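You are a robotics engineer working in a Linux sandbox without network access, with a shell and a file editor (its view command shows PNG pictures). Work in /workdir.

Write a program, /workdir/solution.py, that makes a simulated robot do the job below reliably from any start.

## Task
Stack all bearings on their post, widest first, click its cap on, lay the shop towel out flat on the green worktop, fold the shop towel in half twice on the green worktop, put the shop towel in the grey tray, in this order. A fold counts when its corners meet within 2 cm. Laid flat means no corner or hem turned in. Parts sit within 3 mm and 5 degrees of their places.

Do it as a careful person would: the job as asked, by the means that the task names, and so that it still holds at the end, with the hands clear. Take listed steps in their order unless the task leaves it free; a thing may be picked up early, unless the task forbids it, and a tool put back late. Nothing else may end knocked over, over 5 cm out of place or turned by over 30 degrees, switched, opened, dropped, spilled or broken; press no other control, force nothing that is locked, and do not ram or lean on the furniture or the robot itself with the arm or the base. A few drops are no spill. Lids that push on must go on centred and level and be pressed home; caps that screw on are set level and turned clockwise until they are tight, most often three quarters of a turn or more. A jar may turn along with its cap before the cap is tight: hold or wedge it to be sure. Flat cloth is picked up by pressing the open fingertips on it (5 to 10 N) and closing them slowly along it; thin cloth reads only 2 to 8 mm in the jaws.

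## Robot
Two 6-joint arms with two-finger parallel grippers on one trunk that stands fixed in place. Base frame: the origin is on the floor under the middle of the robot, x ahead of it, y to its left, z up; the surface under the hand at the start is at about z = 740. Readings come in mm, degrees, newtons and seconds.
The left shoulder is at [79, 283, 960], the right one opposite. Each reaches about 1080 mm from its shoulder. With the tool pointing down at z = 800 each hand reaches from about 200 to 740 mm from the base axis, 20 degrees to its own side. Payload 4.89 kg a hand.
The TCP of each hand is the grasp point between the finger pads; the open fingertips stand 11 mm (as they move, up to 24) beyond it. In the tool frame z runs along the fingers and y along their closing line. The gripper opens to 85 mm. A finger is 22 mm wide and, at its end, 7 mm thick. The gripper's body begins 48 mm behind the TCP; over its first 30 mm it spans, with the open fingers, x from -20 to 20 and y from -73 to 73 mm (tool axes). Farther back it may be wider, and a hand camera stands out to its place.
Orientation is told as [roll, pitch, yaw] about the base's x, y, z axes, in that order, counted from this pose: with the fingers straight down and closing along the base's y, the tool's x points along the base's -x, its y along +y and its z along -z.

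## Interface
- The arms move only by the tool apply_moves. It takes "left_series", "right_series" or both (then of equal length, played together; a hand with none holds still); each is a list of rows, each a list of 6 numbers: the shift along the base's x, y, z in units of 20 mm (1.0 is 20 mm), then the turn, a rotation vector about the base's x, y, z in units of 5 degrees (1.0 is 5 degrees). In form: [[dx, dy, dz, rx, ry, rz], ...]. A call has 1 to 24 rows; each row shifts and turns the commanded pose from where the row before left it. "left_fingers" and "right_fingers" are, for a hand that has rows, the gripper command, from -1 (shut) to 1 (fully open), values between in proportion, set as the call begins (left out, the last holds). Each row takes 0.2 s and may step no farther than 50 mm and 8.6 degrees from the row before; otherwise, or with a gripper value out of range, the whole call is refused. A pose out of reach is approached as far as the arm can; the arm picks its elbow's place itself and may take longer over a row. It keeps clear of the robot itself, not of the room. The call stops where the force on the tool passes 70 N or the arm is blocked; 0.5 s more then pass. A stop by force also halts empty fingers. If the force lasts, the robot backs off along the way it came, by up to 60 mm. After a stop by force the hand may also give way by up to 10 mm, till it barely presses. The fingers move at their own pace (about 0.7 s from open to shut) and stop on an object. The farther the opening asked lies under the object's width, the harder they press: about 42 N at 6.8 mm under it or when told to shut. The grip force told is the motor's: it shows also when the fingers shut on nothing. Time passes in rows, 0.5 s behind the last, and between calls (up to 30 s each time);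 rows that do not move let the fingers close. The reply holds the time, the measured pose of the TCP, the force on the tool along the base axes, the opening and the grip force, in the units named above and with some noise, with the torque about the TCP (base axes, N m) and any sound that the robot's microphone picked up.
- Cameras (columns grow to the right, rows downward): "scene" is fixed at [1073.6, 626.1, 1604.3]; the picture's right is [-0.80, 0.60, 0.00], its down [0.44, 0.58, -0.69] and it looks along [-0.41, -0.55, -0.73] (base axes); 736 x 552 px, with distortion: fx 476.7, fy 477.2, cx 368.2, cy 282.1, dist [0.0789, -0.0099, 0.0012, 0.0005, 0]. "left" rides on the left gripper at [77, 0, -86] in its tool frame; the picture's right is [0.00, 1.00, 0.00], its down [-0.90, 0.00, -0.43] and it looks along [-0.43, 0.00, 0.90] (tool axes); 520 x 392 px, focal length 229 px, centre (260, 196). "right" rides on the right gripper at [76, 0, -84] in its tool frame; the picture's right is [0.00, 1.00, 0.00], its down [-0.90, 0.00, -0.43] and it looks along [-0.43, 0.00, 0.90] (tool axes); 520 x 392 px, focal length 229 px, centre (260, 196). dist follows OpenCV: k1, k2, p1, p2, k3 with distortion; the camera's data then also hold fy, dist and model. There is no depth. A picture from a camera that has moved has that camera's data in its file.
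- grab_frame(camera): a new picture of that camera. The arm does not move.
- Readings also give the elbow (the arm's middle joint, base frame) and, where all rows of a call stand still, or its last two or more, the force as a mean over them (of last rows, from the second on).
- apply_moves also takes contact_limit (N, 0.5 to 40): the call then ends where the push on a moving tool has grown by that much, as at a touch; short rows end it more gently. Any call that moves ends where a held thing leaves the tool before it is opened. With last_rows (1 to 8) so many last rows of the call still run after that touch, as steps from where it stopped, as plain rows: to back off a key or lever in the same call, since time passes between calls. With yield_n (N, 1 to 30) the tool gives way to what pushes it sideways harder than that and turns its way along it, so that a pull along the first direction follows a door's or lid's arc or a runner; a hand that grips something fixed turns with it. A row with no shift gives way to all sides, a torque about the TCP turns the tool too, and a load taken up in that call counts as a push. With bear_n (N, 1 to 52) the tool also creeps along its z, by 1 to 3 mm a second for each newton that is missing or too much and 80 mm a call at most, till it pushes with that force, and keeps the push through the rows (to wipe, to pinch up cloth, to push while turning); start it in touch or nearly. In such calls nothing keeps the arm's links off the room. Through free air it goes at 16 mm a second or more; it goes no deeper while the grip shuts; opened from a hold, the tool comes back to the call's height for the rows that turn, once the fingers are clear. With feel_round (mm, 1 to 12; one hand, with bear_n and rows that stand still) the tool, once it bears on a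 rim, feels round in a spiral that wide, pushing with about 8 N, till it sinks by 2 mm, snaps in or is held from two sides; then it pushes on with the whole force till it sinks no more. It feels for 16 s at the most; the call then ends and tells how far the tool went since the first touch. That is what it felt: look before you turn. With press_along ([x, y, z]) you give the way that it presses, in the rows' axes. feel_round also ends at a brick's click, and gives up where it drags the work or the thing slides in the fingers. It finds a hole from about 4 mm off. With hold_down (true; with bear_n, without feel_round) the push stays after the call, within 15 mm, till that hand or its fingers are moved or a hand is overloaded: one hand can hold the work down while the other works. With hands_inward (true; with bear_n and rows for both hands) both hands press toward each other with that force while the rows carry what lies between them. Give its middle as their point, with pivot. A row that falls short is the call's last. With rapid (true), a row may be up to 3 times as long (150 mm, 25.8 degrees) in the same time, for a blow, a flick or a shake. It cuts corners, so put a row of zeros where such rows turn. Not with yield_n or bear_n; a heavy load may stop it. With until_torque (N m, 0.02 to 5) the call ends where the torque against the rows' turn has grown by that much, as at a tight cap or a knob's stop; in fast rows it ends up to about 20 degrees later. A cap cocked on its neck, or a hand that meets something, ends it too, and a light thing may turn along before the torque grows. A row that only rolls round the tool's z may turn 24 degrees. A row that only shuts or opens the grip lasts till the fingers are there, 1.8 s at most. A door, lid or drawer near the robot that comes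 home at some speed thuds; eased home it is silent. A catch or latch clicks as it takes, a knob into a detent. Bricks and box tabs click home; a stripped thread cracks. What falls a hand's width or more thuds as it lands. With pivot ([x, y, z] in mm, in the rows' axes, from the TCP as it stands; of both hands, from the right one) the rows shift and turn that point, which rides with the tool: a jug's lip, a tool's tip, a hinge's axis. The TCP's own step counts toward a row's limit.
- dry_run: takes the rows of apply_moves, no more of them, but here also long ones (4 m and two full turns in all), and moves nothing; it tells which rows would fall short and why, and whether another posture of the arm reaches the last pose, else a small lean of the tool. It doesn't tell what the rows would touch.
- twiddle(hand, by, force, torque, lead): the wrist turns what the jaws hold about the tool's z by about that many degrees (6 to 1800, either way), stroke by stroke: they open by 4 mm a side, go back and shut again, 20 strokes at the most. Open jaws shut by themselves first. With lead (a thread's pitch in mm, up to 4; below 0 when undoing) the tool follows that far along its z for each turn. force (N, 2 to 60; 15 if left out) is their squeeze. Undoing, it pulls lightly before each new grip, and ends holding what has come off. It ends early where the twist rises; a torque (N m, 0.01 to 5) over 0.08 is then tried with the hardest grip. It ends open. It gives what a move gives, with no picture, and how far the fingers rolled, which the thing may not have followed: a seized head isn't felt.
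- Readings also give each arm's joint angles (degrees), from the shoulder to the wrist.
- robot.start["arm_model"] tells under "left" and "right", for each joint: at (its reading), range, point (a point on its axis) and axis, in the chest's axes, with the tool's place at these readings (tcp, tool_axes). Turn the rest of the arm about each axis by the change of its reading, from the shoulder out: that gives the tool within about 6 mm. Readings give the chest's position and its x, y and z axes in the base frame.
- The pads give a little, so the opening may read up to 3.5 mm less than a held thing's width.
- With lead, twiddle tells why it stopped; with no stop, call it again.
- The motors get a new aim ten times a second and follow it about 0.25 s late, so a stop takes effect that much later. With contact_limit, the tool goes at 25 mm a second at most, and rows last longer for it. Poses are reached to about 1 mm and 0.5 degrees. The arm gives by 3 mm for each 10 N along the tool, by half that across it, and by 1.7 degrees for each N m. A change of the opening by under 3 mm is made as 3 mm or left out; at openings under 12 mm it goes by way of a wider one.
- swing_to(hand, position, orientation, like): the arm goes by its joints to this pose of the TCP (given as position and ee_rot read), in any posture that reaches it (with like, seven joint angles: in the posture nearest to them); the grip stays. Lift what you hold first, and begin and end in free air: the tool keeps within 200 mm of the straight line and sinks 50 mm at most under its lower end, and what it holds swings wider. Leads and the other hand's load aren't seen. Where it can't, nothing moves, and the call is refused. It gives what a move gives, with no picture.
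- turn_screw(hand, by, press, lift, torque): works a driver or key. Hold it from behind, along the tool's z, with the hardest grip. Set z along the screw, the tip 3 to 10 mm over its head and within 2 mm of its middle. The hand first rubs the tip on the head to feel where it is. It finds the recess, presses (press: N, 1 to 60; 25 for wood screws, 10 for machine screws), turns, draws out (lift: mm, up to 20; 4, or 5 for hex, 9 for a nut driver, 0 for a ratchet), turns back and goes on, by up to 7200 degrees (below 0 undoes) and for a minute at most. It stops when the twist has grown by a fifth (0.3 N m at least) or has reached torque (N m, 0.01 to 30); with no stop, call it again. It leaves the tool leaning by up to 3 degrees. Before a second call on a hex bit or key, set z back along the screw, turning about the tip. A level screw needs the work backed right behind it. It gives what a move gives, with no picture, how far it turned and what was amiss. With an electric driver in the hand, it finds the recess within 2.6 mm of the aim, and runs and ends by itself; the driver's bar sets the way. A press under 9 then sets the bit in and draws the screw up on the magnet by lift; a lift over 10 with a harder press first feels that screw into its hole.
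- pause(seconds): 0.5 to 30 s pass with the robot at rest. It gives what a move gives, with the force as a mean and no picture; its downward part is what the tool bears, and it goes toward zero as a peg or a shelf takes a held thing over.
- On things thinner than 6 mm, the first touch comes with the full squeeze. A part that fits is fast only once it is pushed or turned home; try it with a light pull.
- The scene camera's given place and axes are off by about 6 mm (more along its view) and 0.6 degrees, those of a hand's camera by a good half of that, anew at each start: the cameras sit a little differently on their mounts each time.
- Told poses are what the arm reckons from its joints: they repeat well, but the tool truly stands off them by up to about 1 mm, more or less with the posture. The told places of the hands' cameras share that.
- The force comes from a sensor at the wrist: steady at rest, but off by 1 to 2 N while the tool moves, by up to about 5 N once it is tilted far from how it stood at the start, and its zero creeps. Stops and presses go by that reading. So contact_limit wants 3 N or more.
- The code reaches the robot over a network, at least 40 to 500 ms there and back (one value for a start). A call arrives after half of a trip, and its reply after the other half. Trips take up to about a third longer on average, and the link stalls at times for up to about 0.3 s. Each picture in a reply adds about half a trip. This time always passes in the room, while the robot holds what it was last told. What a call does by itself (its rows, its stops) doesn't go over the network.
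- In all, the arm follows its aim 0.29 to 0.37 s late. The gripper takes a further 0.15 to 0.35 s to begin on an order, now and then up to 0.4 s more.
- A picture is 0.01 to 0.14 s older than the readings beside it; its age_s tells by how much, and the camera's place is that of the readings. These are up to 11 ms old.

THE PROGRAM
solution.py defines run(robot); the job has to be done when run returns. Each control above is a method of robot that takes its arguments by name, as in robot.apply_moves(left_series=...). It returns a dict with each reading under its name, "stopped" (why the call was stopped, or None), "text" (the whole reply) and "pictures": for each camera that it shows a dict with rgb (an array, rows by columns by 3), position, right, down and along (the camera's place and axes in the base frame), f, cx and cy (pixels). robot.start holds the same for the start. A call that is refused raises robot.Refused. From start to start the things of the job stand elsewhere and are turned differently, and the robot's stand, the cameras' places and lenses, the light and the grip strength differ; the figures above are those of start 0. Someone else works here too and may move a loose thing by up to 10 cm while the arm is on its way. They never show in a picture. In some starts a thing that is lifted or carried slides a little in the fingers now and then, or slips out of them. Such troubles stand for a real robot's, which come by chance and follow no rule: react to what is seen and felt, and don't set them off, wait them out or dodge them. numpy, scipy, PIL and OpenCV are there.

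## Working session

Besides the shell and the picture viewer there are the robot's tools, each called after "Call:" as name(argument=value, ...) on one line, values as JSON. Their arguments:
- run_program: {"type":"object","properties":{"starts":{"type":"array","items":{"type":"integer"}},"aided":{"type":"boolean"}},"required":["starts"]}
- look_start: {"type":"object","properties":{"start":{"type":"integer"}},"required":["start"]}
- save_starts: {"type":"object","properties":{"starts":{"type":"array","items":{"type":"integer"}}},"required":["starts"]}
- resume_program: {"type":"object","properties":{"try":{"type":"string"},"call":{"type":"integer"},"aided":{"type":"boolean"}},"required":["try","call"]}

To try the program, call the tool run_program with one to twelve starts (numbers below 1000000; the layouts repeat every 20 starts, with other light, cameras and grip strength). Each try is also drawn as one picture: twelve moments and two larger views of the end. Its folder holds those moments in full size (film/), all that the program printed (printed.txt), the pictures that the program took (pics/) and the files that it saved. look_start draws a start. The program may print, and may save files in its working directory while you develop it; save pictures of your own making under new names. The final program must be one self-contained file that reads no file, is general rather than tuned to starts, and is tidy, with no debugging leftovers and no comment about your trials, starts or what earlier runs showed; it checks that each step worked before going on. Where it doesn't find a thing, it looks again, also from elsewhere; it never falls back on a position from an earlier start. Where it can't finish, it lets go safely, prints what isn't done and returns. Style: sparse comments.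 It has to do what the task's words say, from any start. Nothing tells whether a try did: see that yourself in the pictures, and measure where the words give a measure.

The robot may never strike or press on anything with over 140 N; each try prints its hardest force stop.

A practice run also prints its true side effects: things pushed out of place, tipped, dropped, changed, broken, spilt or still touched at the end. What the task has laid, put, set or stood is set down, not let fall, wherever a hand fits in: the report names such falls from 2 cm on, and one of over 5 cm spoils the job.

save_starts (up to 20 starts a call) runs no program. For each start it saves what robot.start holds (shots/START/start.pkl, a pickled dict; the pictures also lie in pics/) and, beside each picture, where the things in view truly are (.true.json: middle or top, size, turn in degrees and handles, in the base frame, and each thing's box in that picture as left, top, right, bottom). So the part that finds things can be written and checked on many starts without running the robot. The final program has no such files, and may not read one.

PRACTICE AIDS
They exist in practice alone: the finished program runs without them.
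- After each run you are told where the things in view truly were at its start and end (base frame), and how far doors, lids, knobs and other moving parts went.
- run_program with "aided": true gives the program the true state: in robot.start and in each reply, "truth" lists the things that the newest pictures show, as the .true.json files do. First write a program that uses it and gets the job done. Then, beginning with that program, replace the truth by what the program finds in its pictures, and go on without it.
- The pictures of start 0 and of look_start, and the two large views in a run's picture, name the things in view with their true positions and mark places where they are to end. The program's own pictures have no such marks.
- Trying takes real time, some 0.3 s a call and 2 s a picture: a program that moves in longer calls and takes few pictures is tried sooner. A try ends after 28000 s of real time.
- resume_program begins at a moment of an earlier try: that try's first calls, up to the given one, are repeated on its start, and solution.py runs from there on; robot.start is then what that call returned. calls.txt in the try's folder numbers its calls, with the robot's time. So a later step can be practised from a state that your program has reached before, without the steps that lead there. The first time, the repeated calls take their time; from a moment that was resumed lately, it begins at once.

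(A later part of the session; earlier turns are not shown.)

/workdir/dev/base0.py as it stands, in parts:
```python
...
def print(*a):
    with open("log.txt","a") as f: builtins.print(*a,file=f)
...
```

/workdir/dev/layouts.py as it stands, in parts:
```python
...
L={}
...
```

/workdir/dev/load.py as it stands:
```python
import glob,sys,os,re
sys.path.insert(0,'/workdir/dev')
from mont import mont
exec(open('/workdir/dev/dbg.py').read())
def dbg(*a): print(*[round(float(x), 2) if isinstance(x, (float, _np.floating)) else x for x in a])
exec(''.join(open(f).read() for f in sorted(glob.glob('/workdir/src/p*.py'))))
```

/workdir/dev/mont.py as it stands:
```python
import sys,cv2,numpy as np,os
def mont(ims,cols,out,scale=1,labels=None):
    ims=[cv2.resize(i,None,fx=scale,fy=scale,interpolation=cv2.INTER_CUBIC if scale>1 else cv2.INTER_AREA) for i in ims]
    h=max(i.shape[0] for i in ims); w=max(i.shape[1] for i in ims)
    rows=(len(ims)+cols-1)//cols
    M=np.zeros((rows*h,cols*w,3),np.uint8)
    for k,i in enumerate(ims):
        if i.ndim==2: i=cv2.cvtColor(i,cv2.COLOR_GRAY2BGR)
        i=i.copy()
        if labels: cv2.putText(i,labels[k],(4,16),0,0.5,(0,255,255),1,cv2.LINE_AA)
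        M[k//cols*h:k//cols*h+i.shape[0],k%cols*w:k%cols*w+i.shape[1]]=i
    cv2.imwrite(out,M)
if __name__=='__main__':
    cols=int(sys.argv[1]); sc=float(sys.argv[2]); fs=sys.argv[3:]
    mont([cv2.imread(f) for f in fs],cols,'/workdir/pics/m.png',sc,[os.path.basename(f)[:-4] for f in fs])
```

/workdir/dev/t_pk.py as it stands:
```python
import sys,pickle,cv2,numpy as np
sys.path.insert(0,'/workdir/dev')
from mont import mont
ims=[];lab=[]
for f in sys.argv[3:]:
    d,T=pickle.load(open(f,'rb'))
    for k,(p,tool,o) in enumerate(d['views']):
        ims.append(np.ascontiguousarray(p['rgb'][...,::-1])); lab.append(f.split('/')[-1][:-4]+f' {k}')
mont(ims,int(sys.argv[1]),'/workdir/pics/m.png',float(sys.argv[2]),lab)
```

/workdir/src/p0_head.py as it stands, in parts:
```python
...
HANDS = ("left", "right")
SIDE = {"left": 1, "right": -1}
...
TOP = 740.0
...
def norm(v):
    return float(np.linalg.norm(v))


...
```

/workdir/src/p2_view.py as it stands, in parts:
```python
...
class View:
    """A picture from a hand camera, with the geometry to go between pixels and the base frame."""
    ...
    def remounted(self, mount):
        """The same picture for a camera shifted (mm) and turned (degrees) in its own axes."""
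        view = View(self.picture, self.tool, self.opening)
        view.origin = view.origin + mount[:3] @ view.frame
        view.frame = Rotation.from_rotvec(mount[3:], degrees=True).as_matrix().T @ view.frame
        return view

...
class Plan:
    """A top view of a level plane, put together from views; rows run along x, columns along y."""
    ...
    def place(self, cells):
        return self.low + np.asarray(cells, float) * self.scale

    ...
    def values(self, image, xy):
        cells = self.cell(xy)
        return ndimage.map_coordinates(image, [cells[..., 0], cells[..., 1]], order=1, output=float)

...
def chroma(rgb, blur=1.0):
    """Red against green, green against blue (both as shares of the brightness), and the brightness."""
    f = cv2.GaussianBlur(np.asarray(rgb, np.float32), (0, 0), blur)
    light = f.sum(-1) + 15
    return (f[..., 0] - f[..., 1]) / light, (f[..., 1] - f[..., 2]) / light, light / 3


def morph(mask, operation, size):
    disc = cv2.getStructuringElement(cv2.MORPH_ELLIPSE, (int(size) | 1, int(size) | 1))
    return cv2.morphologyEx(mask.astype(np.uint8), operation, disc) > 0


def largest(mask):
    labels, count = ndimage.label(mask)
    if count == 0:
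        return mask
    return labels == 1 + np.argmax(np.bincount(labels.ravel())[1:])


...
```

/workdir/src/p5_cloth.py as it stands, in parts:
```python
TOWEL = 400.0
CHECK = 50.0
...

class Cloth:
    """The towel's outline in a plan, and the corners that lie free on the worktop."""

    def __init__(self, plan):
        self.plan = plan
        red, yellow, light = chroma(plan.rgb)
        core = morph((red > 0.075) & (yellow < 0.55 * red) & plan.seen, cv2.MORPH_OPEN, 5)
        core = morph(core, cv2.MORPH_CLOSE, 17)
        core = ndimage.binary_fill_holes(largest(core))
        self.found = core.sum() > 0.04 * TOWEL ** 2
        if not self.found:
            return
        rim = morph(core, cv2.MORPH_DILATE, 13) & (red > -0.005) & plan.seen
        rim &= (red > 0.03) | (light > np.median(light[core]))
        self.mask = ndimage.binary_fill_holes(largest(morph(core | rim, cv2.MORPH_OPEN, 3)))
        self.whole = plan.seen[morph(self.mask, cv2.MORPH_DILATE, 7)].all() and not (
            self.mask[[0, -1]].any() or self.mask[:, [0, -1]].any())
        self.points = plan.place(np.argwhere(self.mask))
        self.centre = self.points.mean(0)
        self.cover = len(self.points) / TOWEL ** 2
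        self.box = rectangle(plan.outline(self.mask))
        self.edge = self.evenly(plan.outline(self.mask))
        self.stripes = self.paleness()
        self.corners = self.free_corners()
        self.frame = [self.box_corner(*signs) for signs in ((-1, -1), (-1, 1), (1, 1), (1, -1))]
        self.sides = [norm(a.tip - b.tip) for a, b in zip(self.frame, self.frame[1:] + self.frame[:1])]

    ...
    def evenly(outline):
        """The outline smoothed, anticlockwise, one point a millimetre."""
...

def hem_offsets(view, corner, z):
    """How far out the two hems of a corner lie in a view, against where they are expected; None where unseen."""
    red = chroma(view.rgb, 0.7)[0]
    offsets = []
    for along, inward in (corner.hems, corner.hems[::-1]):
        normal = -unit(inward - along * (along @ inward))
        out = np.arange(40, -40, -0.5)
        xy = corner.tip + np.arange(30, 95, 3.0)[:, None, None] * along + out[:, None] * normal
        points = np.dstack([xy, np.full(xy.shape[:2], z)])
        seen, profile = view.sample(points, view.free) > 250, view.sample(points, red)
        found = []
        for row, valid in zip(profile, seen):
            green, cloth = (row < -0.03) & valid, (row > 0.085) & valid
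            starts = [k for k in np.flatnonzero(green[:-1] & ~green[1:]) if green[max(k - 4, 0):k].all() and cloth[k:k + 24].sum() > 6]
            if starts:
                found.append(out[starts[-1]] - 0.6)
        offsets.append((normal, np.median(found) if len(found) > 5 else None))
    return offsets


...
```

View /workdir/pics/m.png

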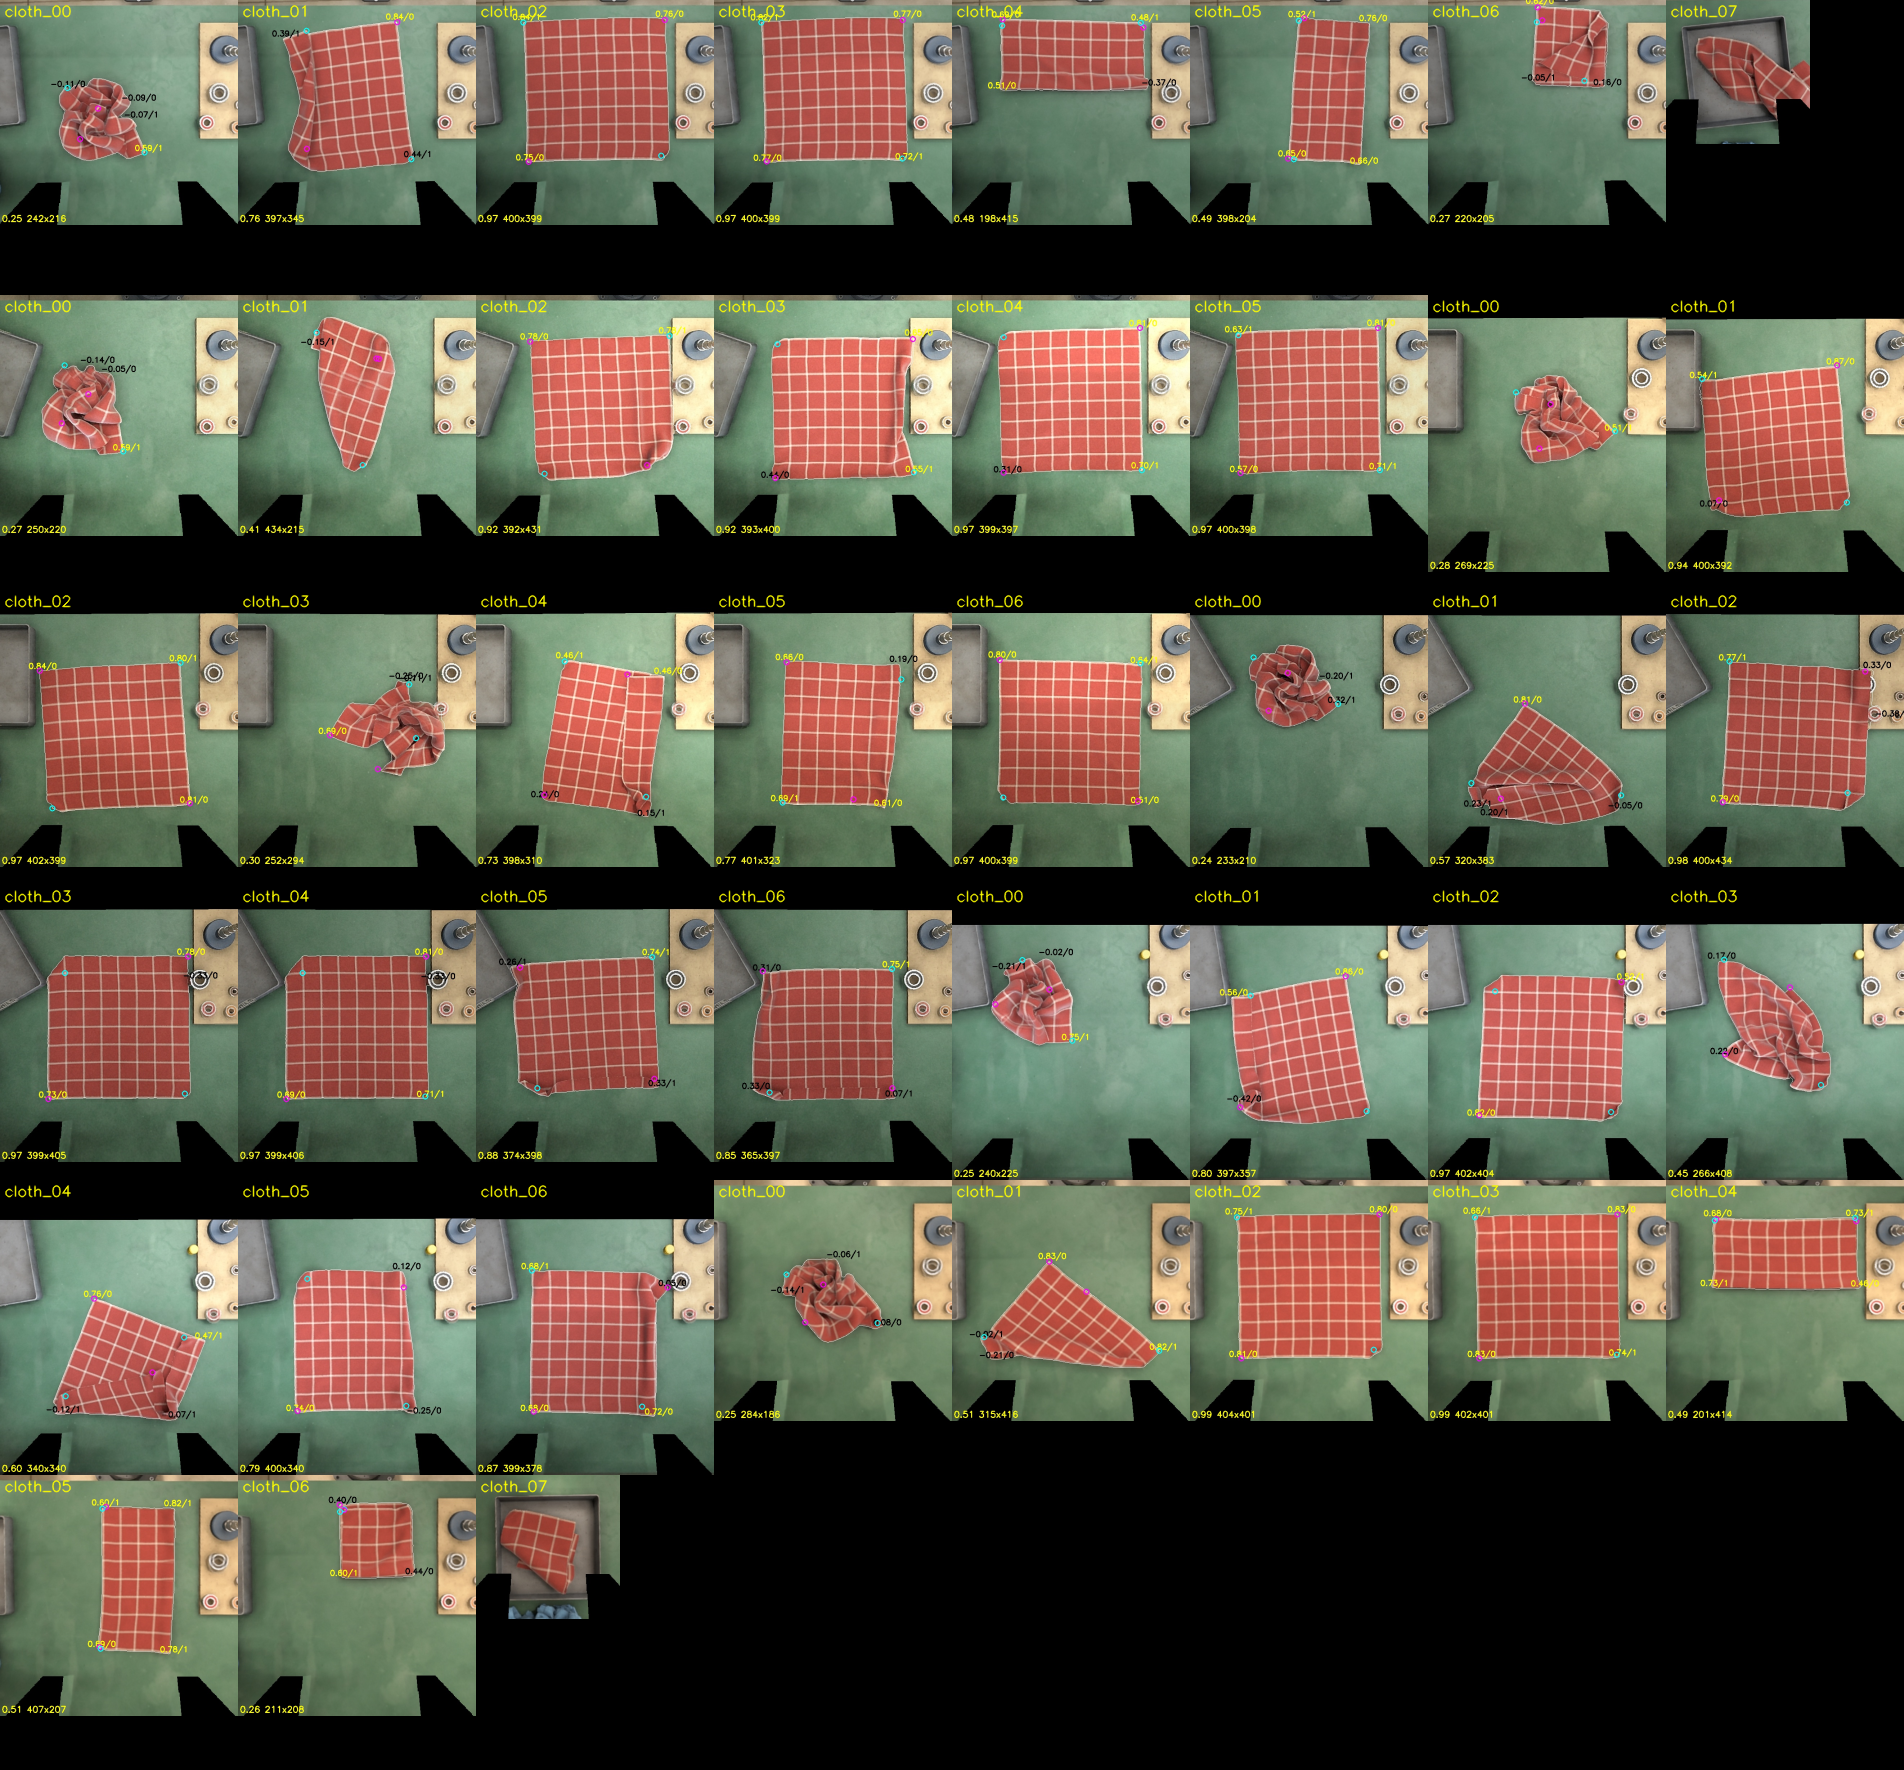

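```bash
cd /workdir; python3 - <<'EOF'
s=open('dev/layouts.py').read()
s=s.replace("    L[s]=T\n","    if 'green worktop' not in T:\n        W=np.array(T['bearing post']['centre'][:2])+(274,-350) if 'bearing post' in T else np.array(T['bearing board']['centre'][:2])+(189,-390); T['green worktop']={'top':list(W)+[740]}\n    L[s]=T\n")
open('dev/layouts.py','w').write(s)
EOF
python3 dev/layouts.py | tail -9
```

```text
9 W [ 647. -210.] front 247.0 tray [ 474. -513.] 0 gap 452 mid -151 board x 298.0 618.0 shirt None towel [564.0, -126.0, 759.0]
10 W [ 747. -210.] front 347.0 tray [ 566. -519.] -6 gap 445 mid -148 board x 398.0 718.0 shirt None towel [563.0, -153.0, 763.0]
11 W [ 647. -160.] front 247.0 tray [ 496. -452.] -4 gap 432 mid -91 board x 298.0 618.0 shirt None towel [611.0, -152.0, 760.0]
12 W [ 647. -160.] front 247.0 tray [ 457. -462.] 30 gap 402 mid -76 board x 298.0 618.0 shirt None towel [492.0, -133.0, 760.0]
13 W [ 747. -260.] front 347.0 tray [ 546. -629.] 6 gap 505 mid -228 board x 398.0 718.0 shirt None towel [618.0, -234.0, 761.0]
14 W [ 747. -210.] front 347.0 tray [ 596. -585.] -6 gap 511 mid -181 board x 398.0 718.0 shirt None towel [676.0, -160.0, 758.0]
15 W [ 697. -260.] front 297.0 tray [ 523. -551.] 13 gap 413 mid -182 board x 348.0 668.0 shirt None towel [608.0, -220.0, 760.0]
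16 W [ 747. -110.] front 347.0 tray [ 588. -474.] 1 gap 511 mid -81 board x 398.0 718.0 shirt None towel [653.0, -65.0, 761.0]
17 W [ 647. -260.] front 247.0 tray [ 453. -546.] 14 gap 407 mid -178 board x 298.0 618.0 shirt None towel [539.0, -252.0, 759.0]Traceback (most recent call last):
  File "/workdir/dev/layouts.py", line 14, in <module>
    W=np.array(T['green worktop']['top'][:2]); tr=T['grey tray']; tc=np.array(tr.get('top',tr.get('centre')))[:2]; ty=(tr['yaw']+45)%90-45
                                                  ~^^^^^^^^^^^^^
KeyError: 'grey tray'
```

```bash
cd /workdir; python3 - <<'EOF'
s=open('dev/layouts.py').read()
s=s.replace("    if 'green worktop' not in T:","    for f in glob.glob(f'/workdir/runs/*_start{s}/overview_00.pkl'):\n        for k,t in pickle.load(open(f,'rb'))[1].items(): T.setdefault(k,t)\n    if 'grey tray' not in T: print('no tray',s); continue\n    if 'green worktop' not in T:")
open('dev/layouts.py','w').write(s)
EOF
python3 dev/layouts.py | tail -2
```

```text
18 W [ 597. -210.] front 197.0 tray [ 400. -506.] 10 gap 424 mid -137 board x 248.0 568.0 shirt [695.0, -572.0, 784.0] towel [496.0, -235.0, 761.0]
19 W [ 797. -210.] front 397.0 tray [ 594. -512.] -3 gap 445 mid -147 board x 448.0 768.0 shirt None towel [708.0, -167.0, 761.0]
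```

View /workdir/pics/m.png

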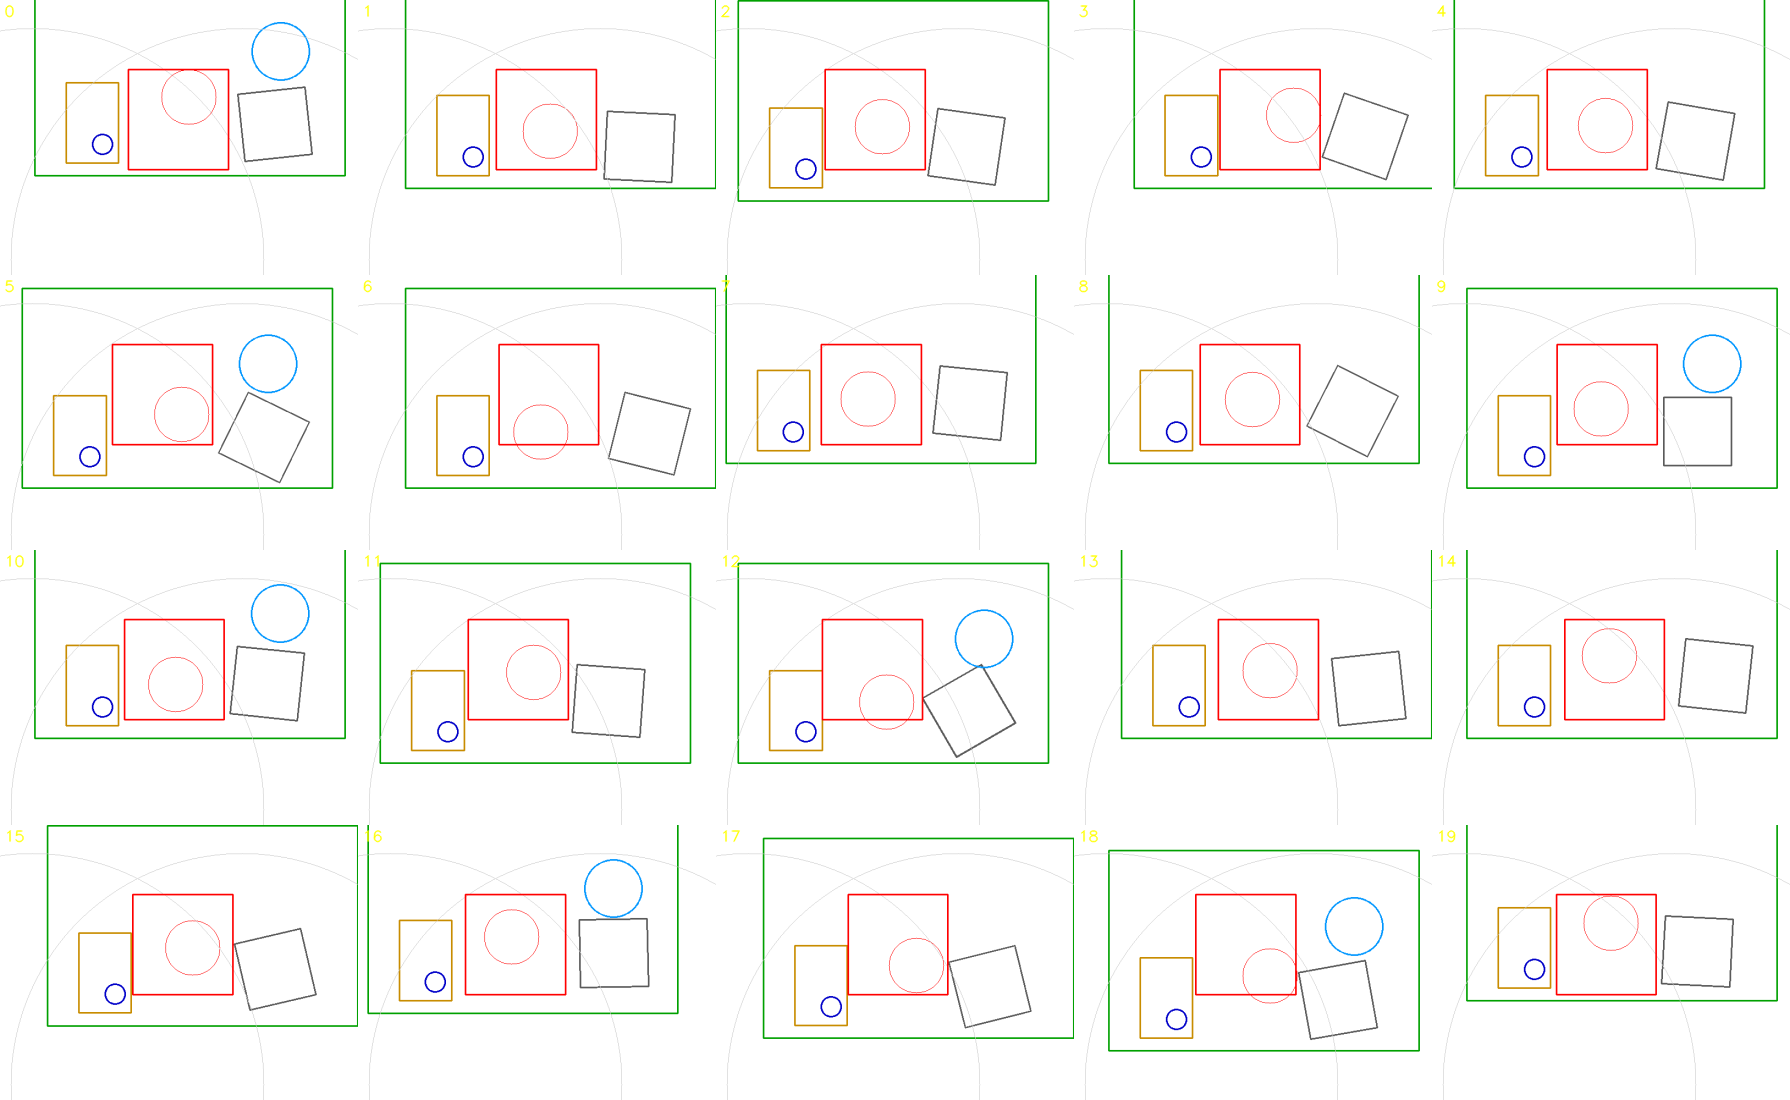

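```bash
cd /workdir; python3 dev/t_pk.py 4 0.85 runs/013_start0/hover_00.pkl runs/013_start0/mid_00.pkl runs/013_start16/hover_01.pkl runs/013_start16/mid_03.pkl runs/013_start16/mid_00.pkl runs/013_start16/mid_02.pkl
```

```text
(no output)
```

View /workdir/pics/m.png

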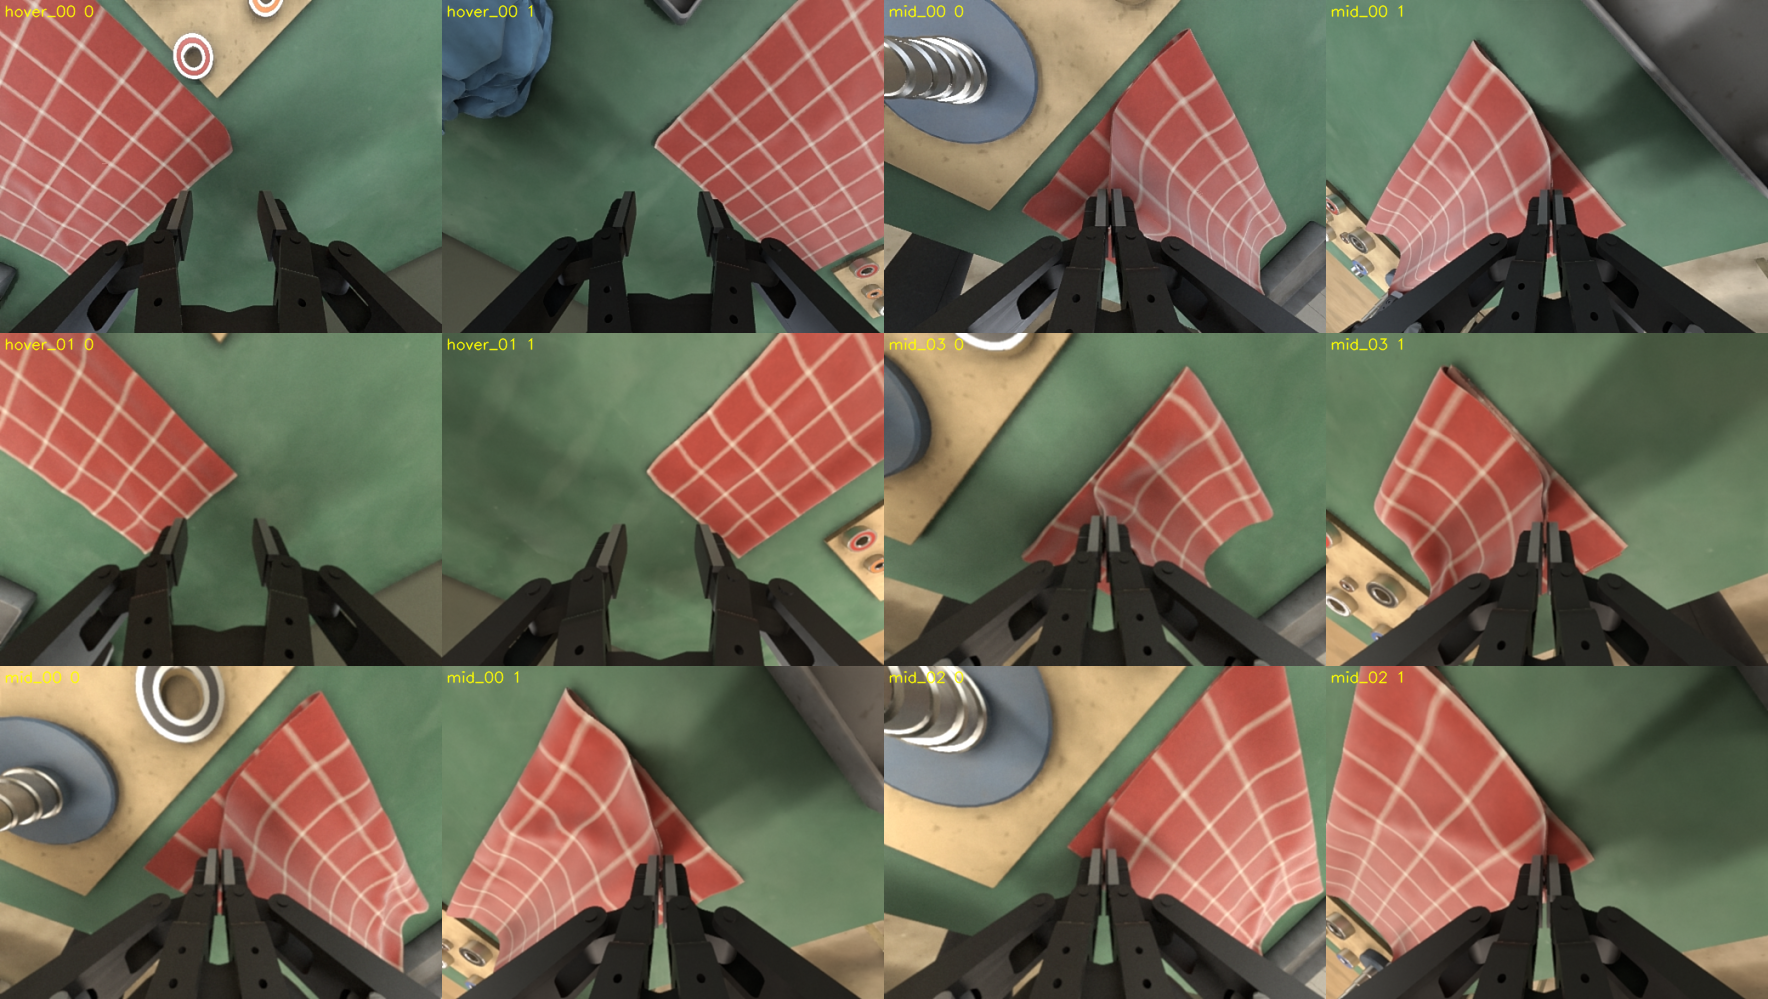

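```bash
cd /workdir; cp src/p6_towel.py dev/old3_p6.py; cp src/p5_cloth.py dev/old_p5.py; python3 - <<'EOF'
s=open('src/p5_cloth.py').read()
old=s[s.index("class Cloth:"):s.index("        self.whole =")]
new='''def cloth_mask(plan):
    """The largest patch of red checks, with the pale stripes along its hems."""
    red, yellow, light = chroma(plan.rgb)
    core = morph((red > 0.075) & (yellow < 0.55 * red) & plan.seen, cv2.MORPH_OPEN, 5)
    core = ndimage.binary_fill_holes(largest(morph(core, cv2.MORPH_CLOSE, 17)))
    if not core.any():
        return core
    rim = morph(core, cv2.MORPH_DILATE, 13) & (red > -0.005) & (yellow < np.maximum(0.085, 0.8 * red)) & plan.seen
    rim &= (red > 0.03) | (light > np.median(light[core]))
    return ndimage.binary_fill_holes(largest(morph(core | rim, cv2.MORPH_OPEN, 3)))


class Cloth:
    """The towel's outline in a plan, and the corners that lie free on the worktop."""

    def __init__(self, plan):
        self.plan, self.mask = plan, cloth_mask(plan)
        self.found = self.whole = self.mask.sum() > 0.04 * TOWEL ** 2
        if not self.found:
            return
'''
s=s.replace(old,new)
s=s.replace('''        self.edge = self.evenly(''','''        self.fill = len(self.points) / self.box.sides.prod()
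        self.edge = self.evenly(''')
s=s[:s.index("def hem_offsets")].rstrip()+'''

    def top_corner(self, corner):
        """Where the checks of the uppermost layer put its corner, near a given one."""
        offsets, across, lines = np.arange(-24.0, 25), np.arange(26.0, 116, 3), []
        for u, v in (corner.hems, corner.hems[::-1]):
            slopes = np.linspace(-0.12, 0.12, 9)
            depth = offsets[:, None, None, None] + slopes[:, None, None] * across + np.array([[CHECK + 1], [2 * CHECK + 1]])
            on, before, behind = (self.plan.values(self.stripes, corner.tip + (depth[..., None] + aside) * u + across[:, None] * v)
                                  for aside in (0, -7, 7))
            fit = (on - np.maximum(before, behind)).mean((2, 3))
            best, slope_index = np.unravel_index(fit.argmax(), fit.shape)
            lines.append(offsets[best] + slopes[slope_index] * 35)
        return corner.tip + np.array(lines) @ corner.hems


def corner_seen(view, corner, z):
    """A corner of the towel as a near view shows it, or None if there is none close to where it is expected."""
    view.free[1:-1, 1:-1] = 255
    plan = Plan([view], corner.tip - 90, corner.tip + 90, z)
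    local = (plan.place(np.argwhere(cloth_mask(plan))) - corner.tip) @ np.linalg.inv(corner.hems)
    if len(local) < 400:
        return None
    apex, shift = local[local.sum(1).argmin()], np.zeros(2)
    for k in (0, 1):
        rows = np.round((local[:, 1 - k] - apex[1 - k]) / 2)
        shift[k] = np.percentile([local[rows == row, k].min(initial=99) for row in range(3, 15)], 30) - 0.3
    if norm(shift) > 45 or norm(shift - apex) > 20 + corner.blunt:
        return None
    return Item(**{**vars(corner), "tip": corner.tip + shift @ corner.hems})
'''
open('src/p5_cloth.py','w').write(s)
EOF
cat > dev/t_corner.py <<'EOF'
exec(open('/workdir/dev/load.py').read())
def views(f,hands):
    d,T=pickle.load(open(f,'rb')); return [View(*v).remounted(d['mount'][h]) for v,h in zip(d['views'],hands)],T,d
for run in ('013_start0','013_start16'):
    for f in sorted(glob.glob(f'runs/{run}/mid_0[0-2].pkl')):
        V,T,d=views(f,HANDS); C=np.array(T['shop towel']['own_corners'])
        low=C[np.argsort(C[:,2])[:2]]; low=low[np.argsort(-low[:,1])]
        for v,c,h in zip(V,low,HANDS):
            corner=Item(tip=c[:2]+(-14,3),hems=np.array([(1,0),(0,-SIDE[h])],float),blunt=0)
            r=corner_seen(v,corner,TOP+1.4); print(f[5:],h,c,r and r.tip-c[:2])
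    for f in sorted(glob.glob(f'runs/{run}/survey_0[3-7].pkl')):
        V,T,d=views(f,['right']*2); C=np.array(T['shop towel']['own_corners']); x,y=d['spot']
        c=Cloth(Plan(V,(d['front']-20,y-330),(x+380,y+330),TOP+3))
        print(f[5:],c.cover,round(c.fill,2),C.tolist()); print('     frame',*[k.tip for k in c.frame],'\n     top  ',*[c.top_corner(k) for k in c.frame])
EOF
python3 dev/t_corner.py
```

```text
013_start0/mid_00.pkl left [459.  54. 746.] [-2.3 -0.7]
013_start0/mid_00.pkl right [ 457. -337.  741.] [-5.3  0.7]
013_start0/mid_01.pkl left [459.  54. 746.] [-2.3 -1.7]
013_start0/mid_01.pkl right [ 454. -338.  741.] [-4.3  0.7]
013_start0/mid_02.pkl left [459.  54. 746.] [-2.  -0.7]
013_start0/mid_02.pkl right [ 454. -338.  741.] [-3.3  0.7]
013_start0/survey_03.pkl 0.9707875 0.98 [[831.0, -331.0, 751.0], [445.0, -346.0, 741.0], [438.0, 47.0, 746.0], [823.0, 46.0, 756.0]]
     frame [ 443.3 -344.6] [431.   46.7] [826.   59.1] [ 831.7 -336.1] 
     top   [ 439.3 -344.8] [428.   50.7] [828.   63.1] [ 835.7 -338. ]
013_start0/survey_04.pkl 0.48305625 0.95 [[436.0, -337.0, 741.0], [454.0, -338.0, 741.0], [459.0, 54.0, 741.0], [446.0, 47.0, 741.0]]
     frame [ 435.5 -342.1] [445.   54.3] [630.8  57.9] [ 633.4 -337.1] 
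     top   [ 432.5 -342.2] [443.2  58.3] [642.7  61.1] [ 635.4 -338. ]
013_start0/survey_05.pkl 0.49093125 0.97 [[823.0, -205.0, 741.0], [825.0, -189.0, 741.0], [433.0, -160.0, 743.0], [440.0, -175.0, 741.0]]
     frame [ 433.4 -174.7] [445.5  25. ] [832.8  -3.1] [ 826.7 -204.7] 
     top   [ 429.4 -176.3] [442.5  26.4] [832.8  -3.1] [ 827.6 -205.8]
013_start0/survey_06.pkl 0.270175 0.96 [[403.0, -173.0, 748.0], [607.0, -43.0, 753.0], [439.0, -160.0, 741.0], [444.0, -175.0, 741.0]]
     frame [ 400.4 -174.4] [413.1  24.1] [625.8  12.5] [ 618.2 -188.5] 
     top   [ 396.5 -175.1] [415.1  25. ] [614.7  16.4] [ 598.4 -184.4]
013_start16/mid_00.pkl left [447. 151. 741.] [-3.3  0.3]
013_start16/mid_00.pkl right [ 448. -242.  744.] [-4.3  4.7]
013_start16/mid_01.pkl left [447. 151. 741.] [-3.3  0.3]
013_start16/mid_01.pkl right [ 448. -242.  745.] [-4.   4.7]
013_start16/mid_02.pkl left [447. 151. 741.] [-2.3  0.3]
013_start16/mid_02.pkl right [ 446. -242.  745.] [-3.3  4.7]
013_start16/survey_03.pkl 0.9831125 0.98 [[828.0, -235.0, 741.0], [436.0, -247.0, 744.0], [428.0, 149.0, 741.0], [818.0, 147.0, 757.0]]
     frame [ 433.5 -243.5] [425.7 151. ] [828.7 156.6] [ 828.3 -239.7] 
     top   [ 429.6 -245.4] [423.7 153. ] [827.8 159.5] [ 829.3 -238.7]
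013_start16/survey_04.pkl 0.49338125 0.95 [[441.0, -238.0, 749.0], [445.0, -242.0, 741.0], [447.0, 151.0, 741.0], [438.0, 148.0, 741.0]]
     frame [ 439.  -247.2] [435.9 153. ] [633.9 152.3] [ 631.4 -243.3] 
     top   [ 436.  -247.3] [436.9 154. ] [638.8 155.2] [ 636.4 -243.1]
013_start16/survey_05.pkl 0.50435 0.96 [[811.0, -101.0, 749.0], [815.0, -98.0, 741.0], [421.0, -83.0, 741.0], [426.0, -93.0, 741.0]]
     frame [418.2 -95. ] [427.6 108.3] [825.   94.8] [ 818.8 -104.6] 
     top   [419.2 -94. ] [424.6 107.3] [823.   95.9] [ 819.7 -105.7]
013_start16/survey_06.pkl 0.26370625 0.97 [[415.0, -95.0, 741.0], [428.0, -82.0, 746.0], [430.0, -83.0, 741.0], [435.0, -94.0, 741.0]]
     frame [411.6 -95.8] [407.8 106. ] [614.2 112. ] [621.8 -91.7] 
     top   [426.6 -90.6] [418.9 109.1] [618.3 112.2] [627.8 -90.5]
```

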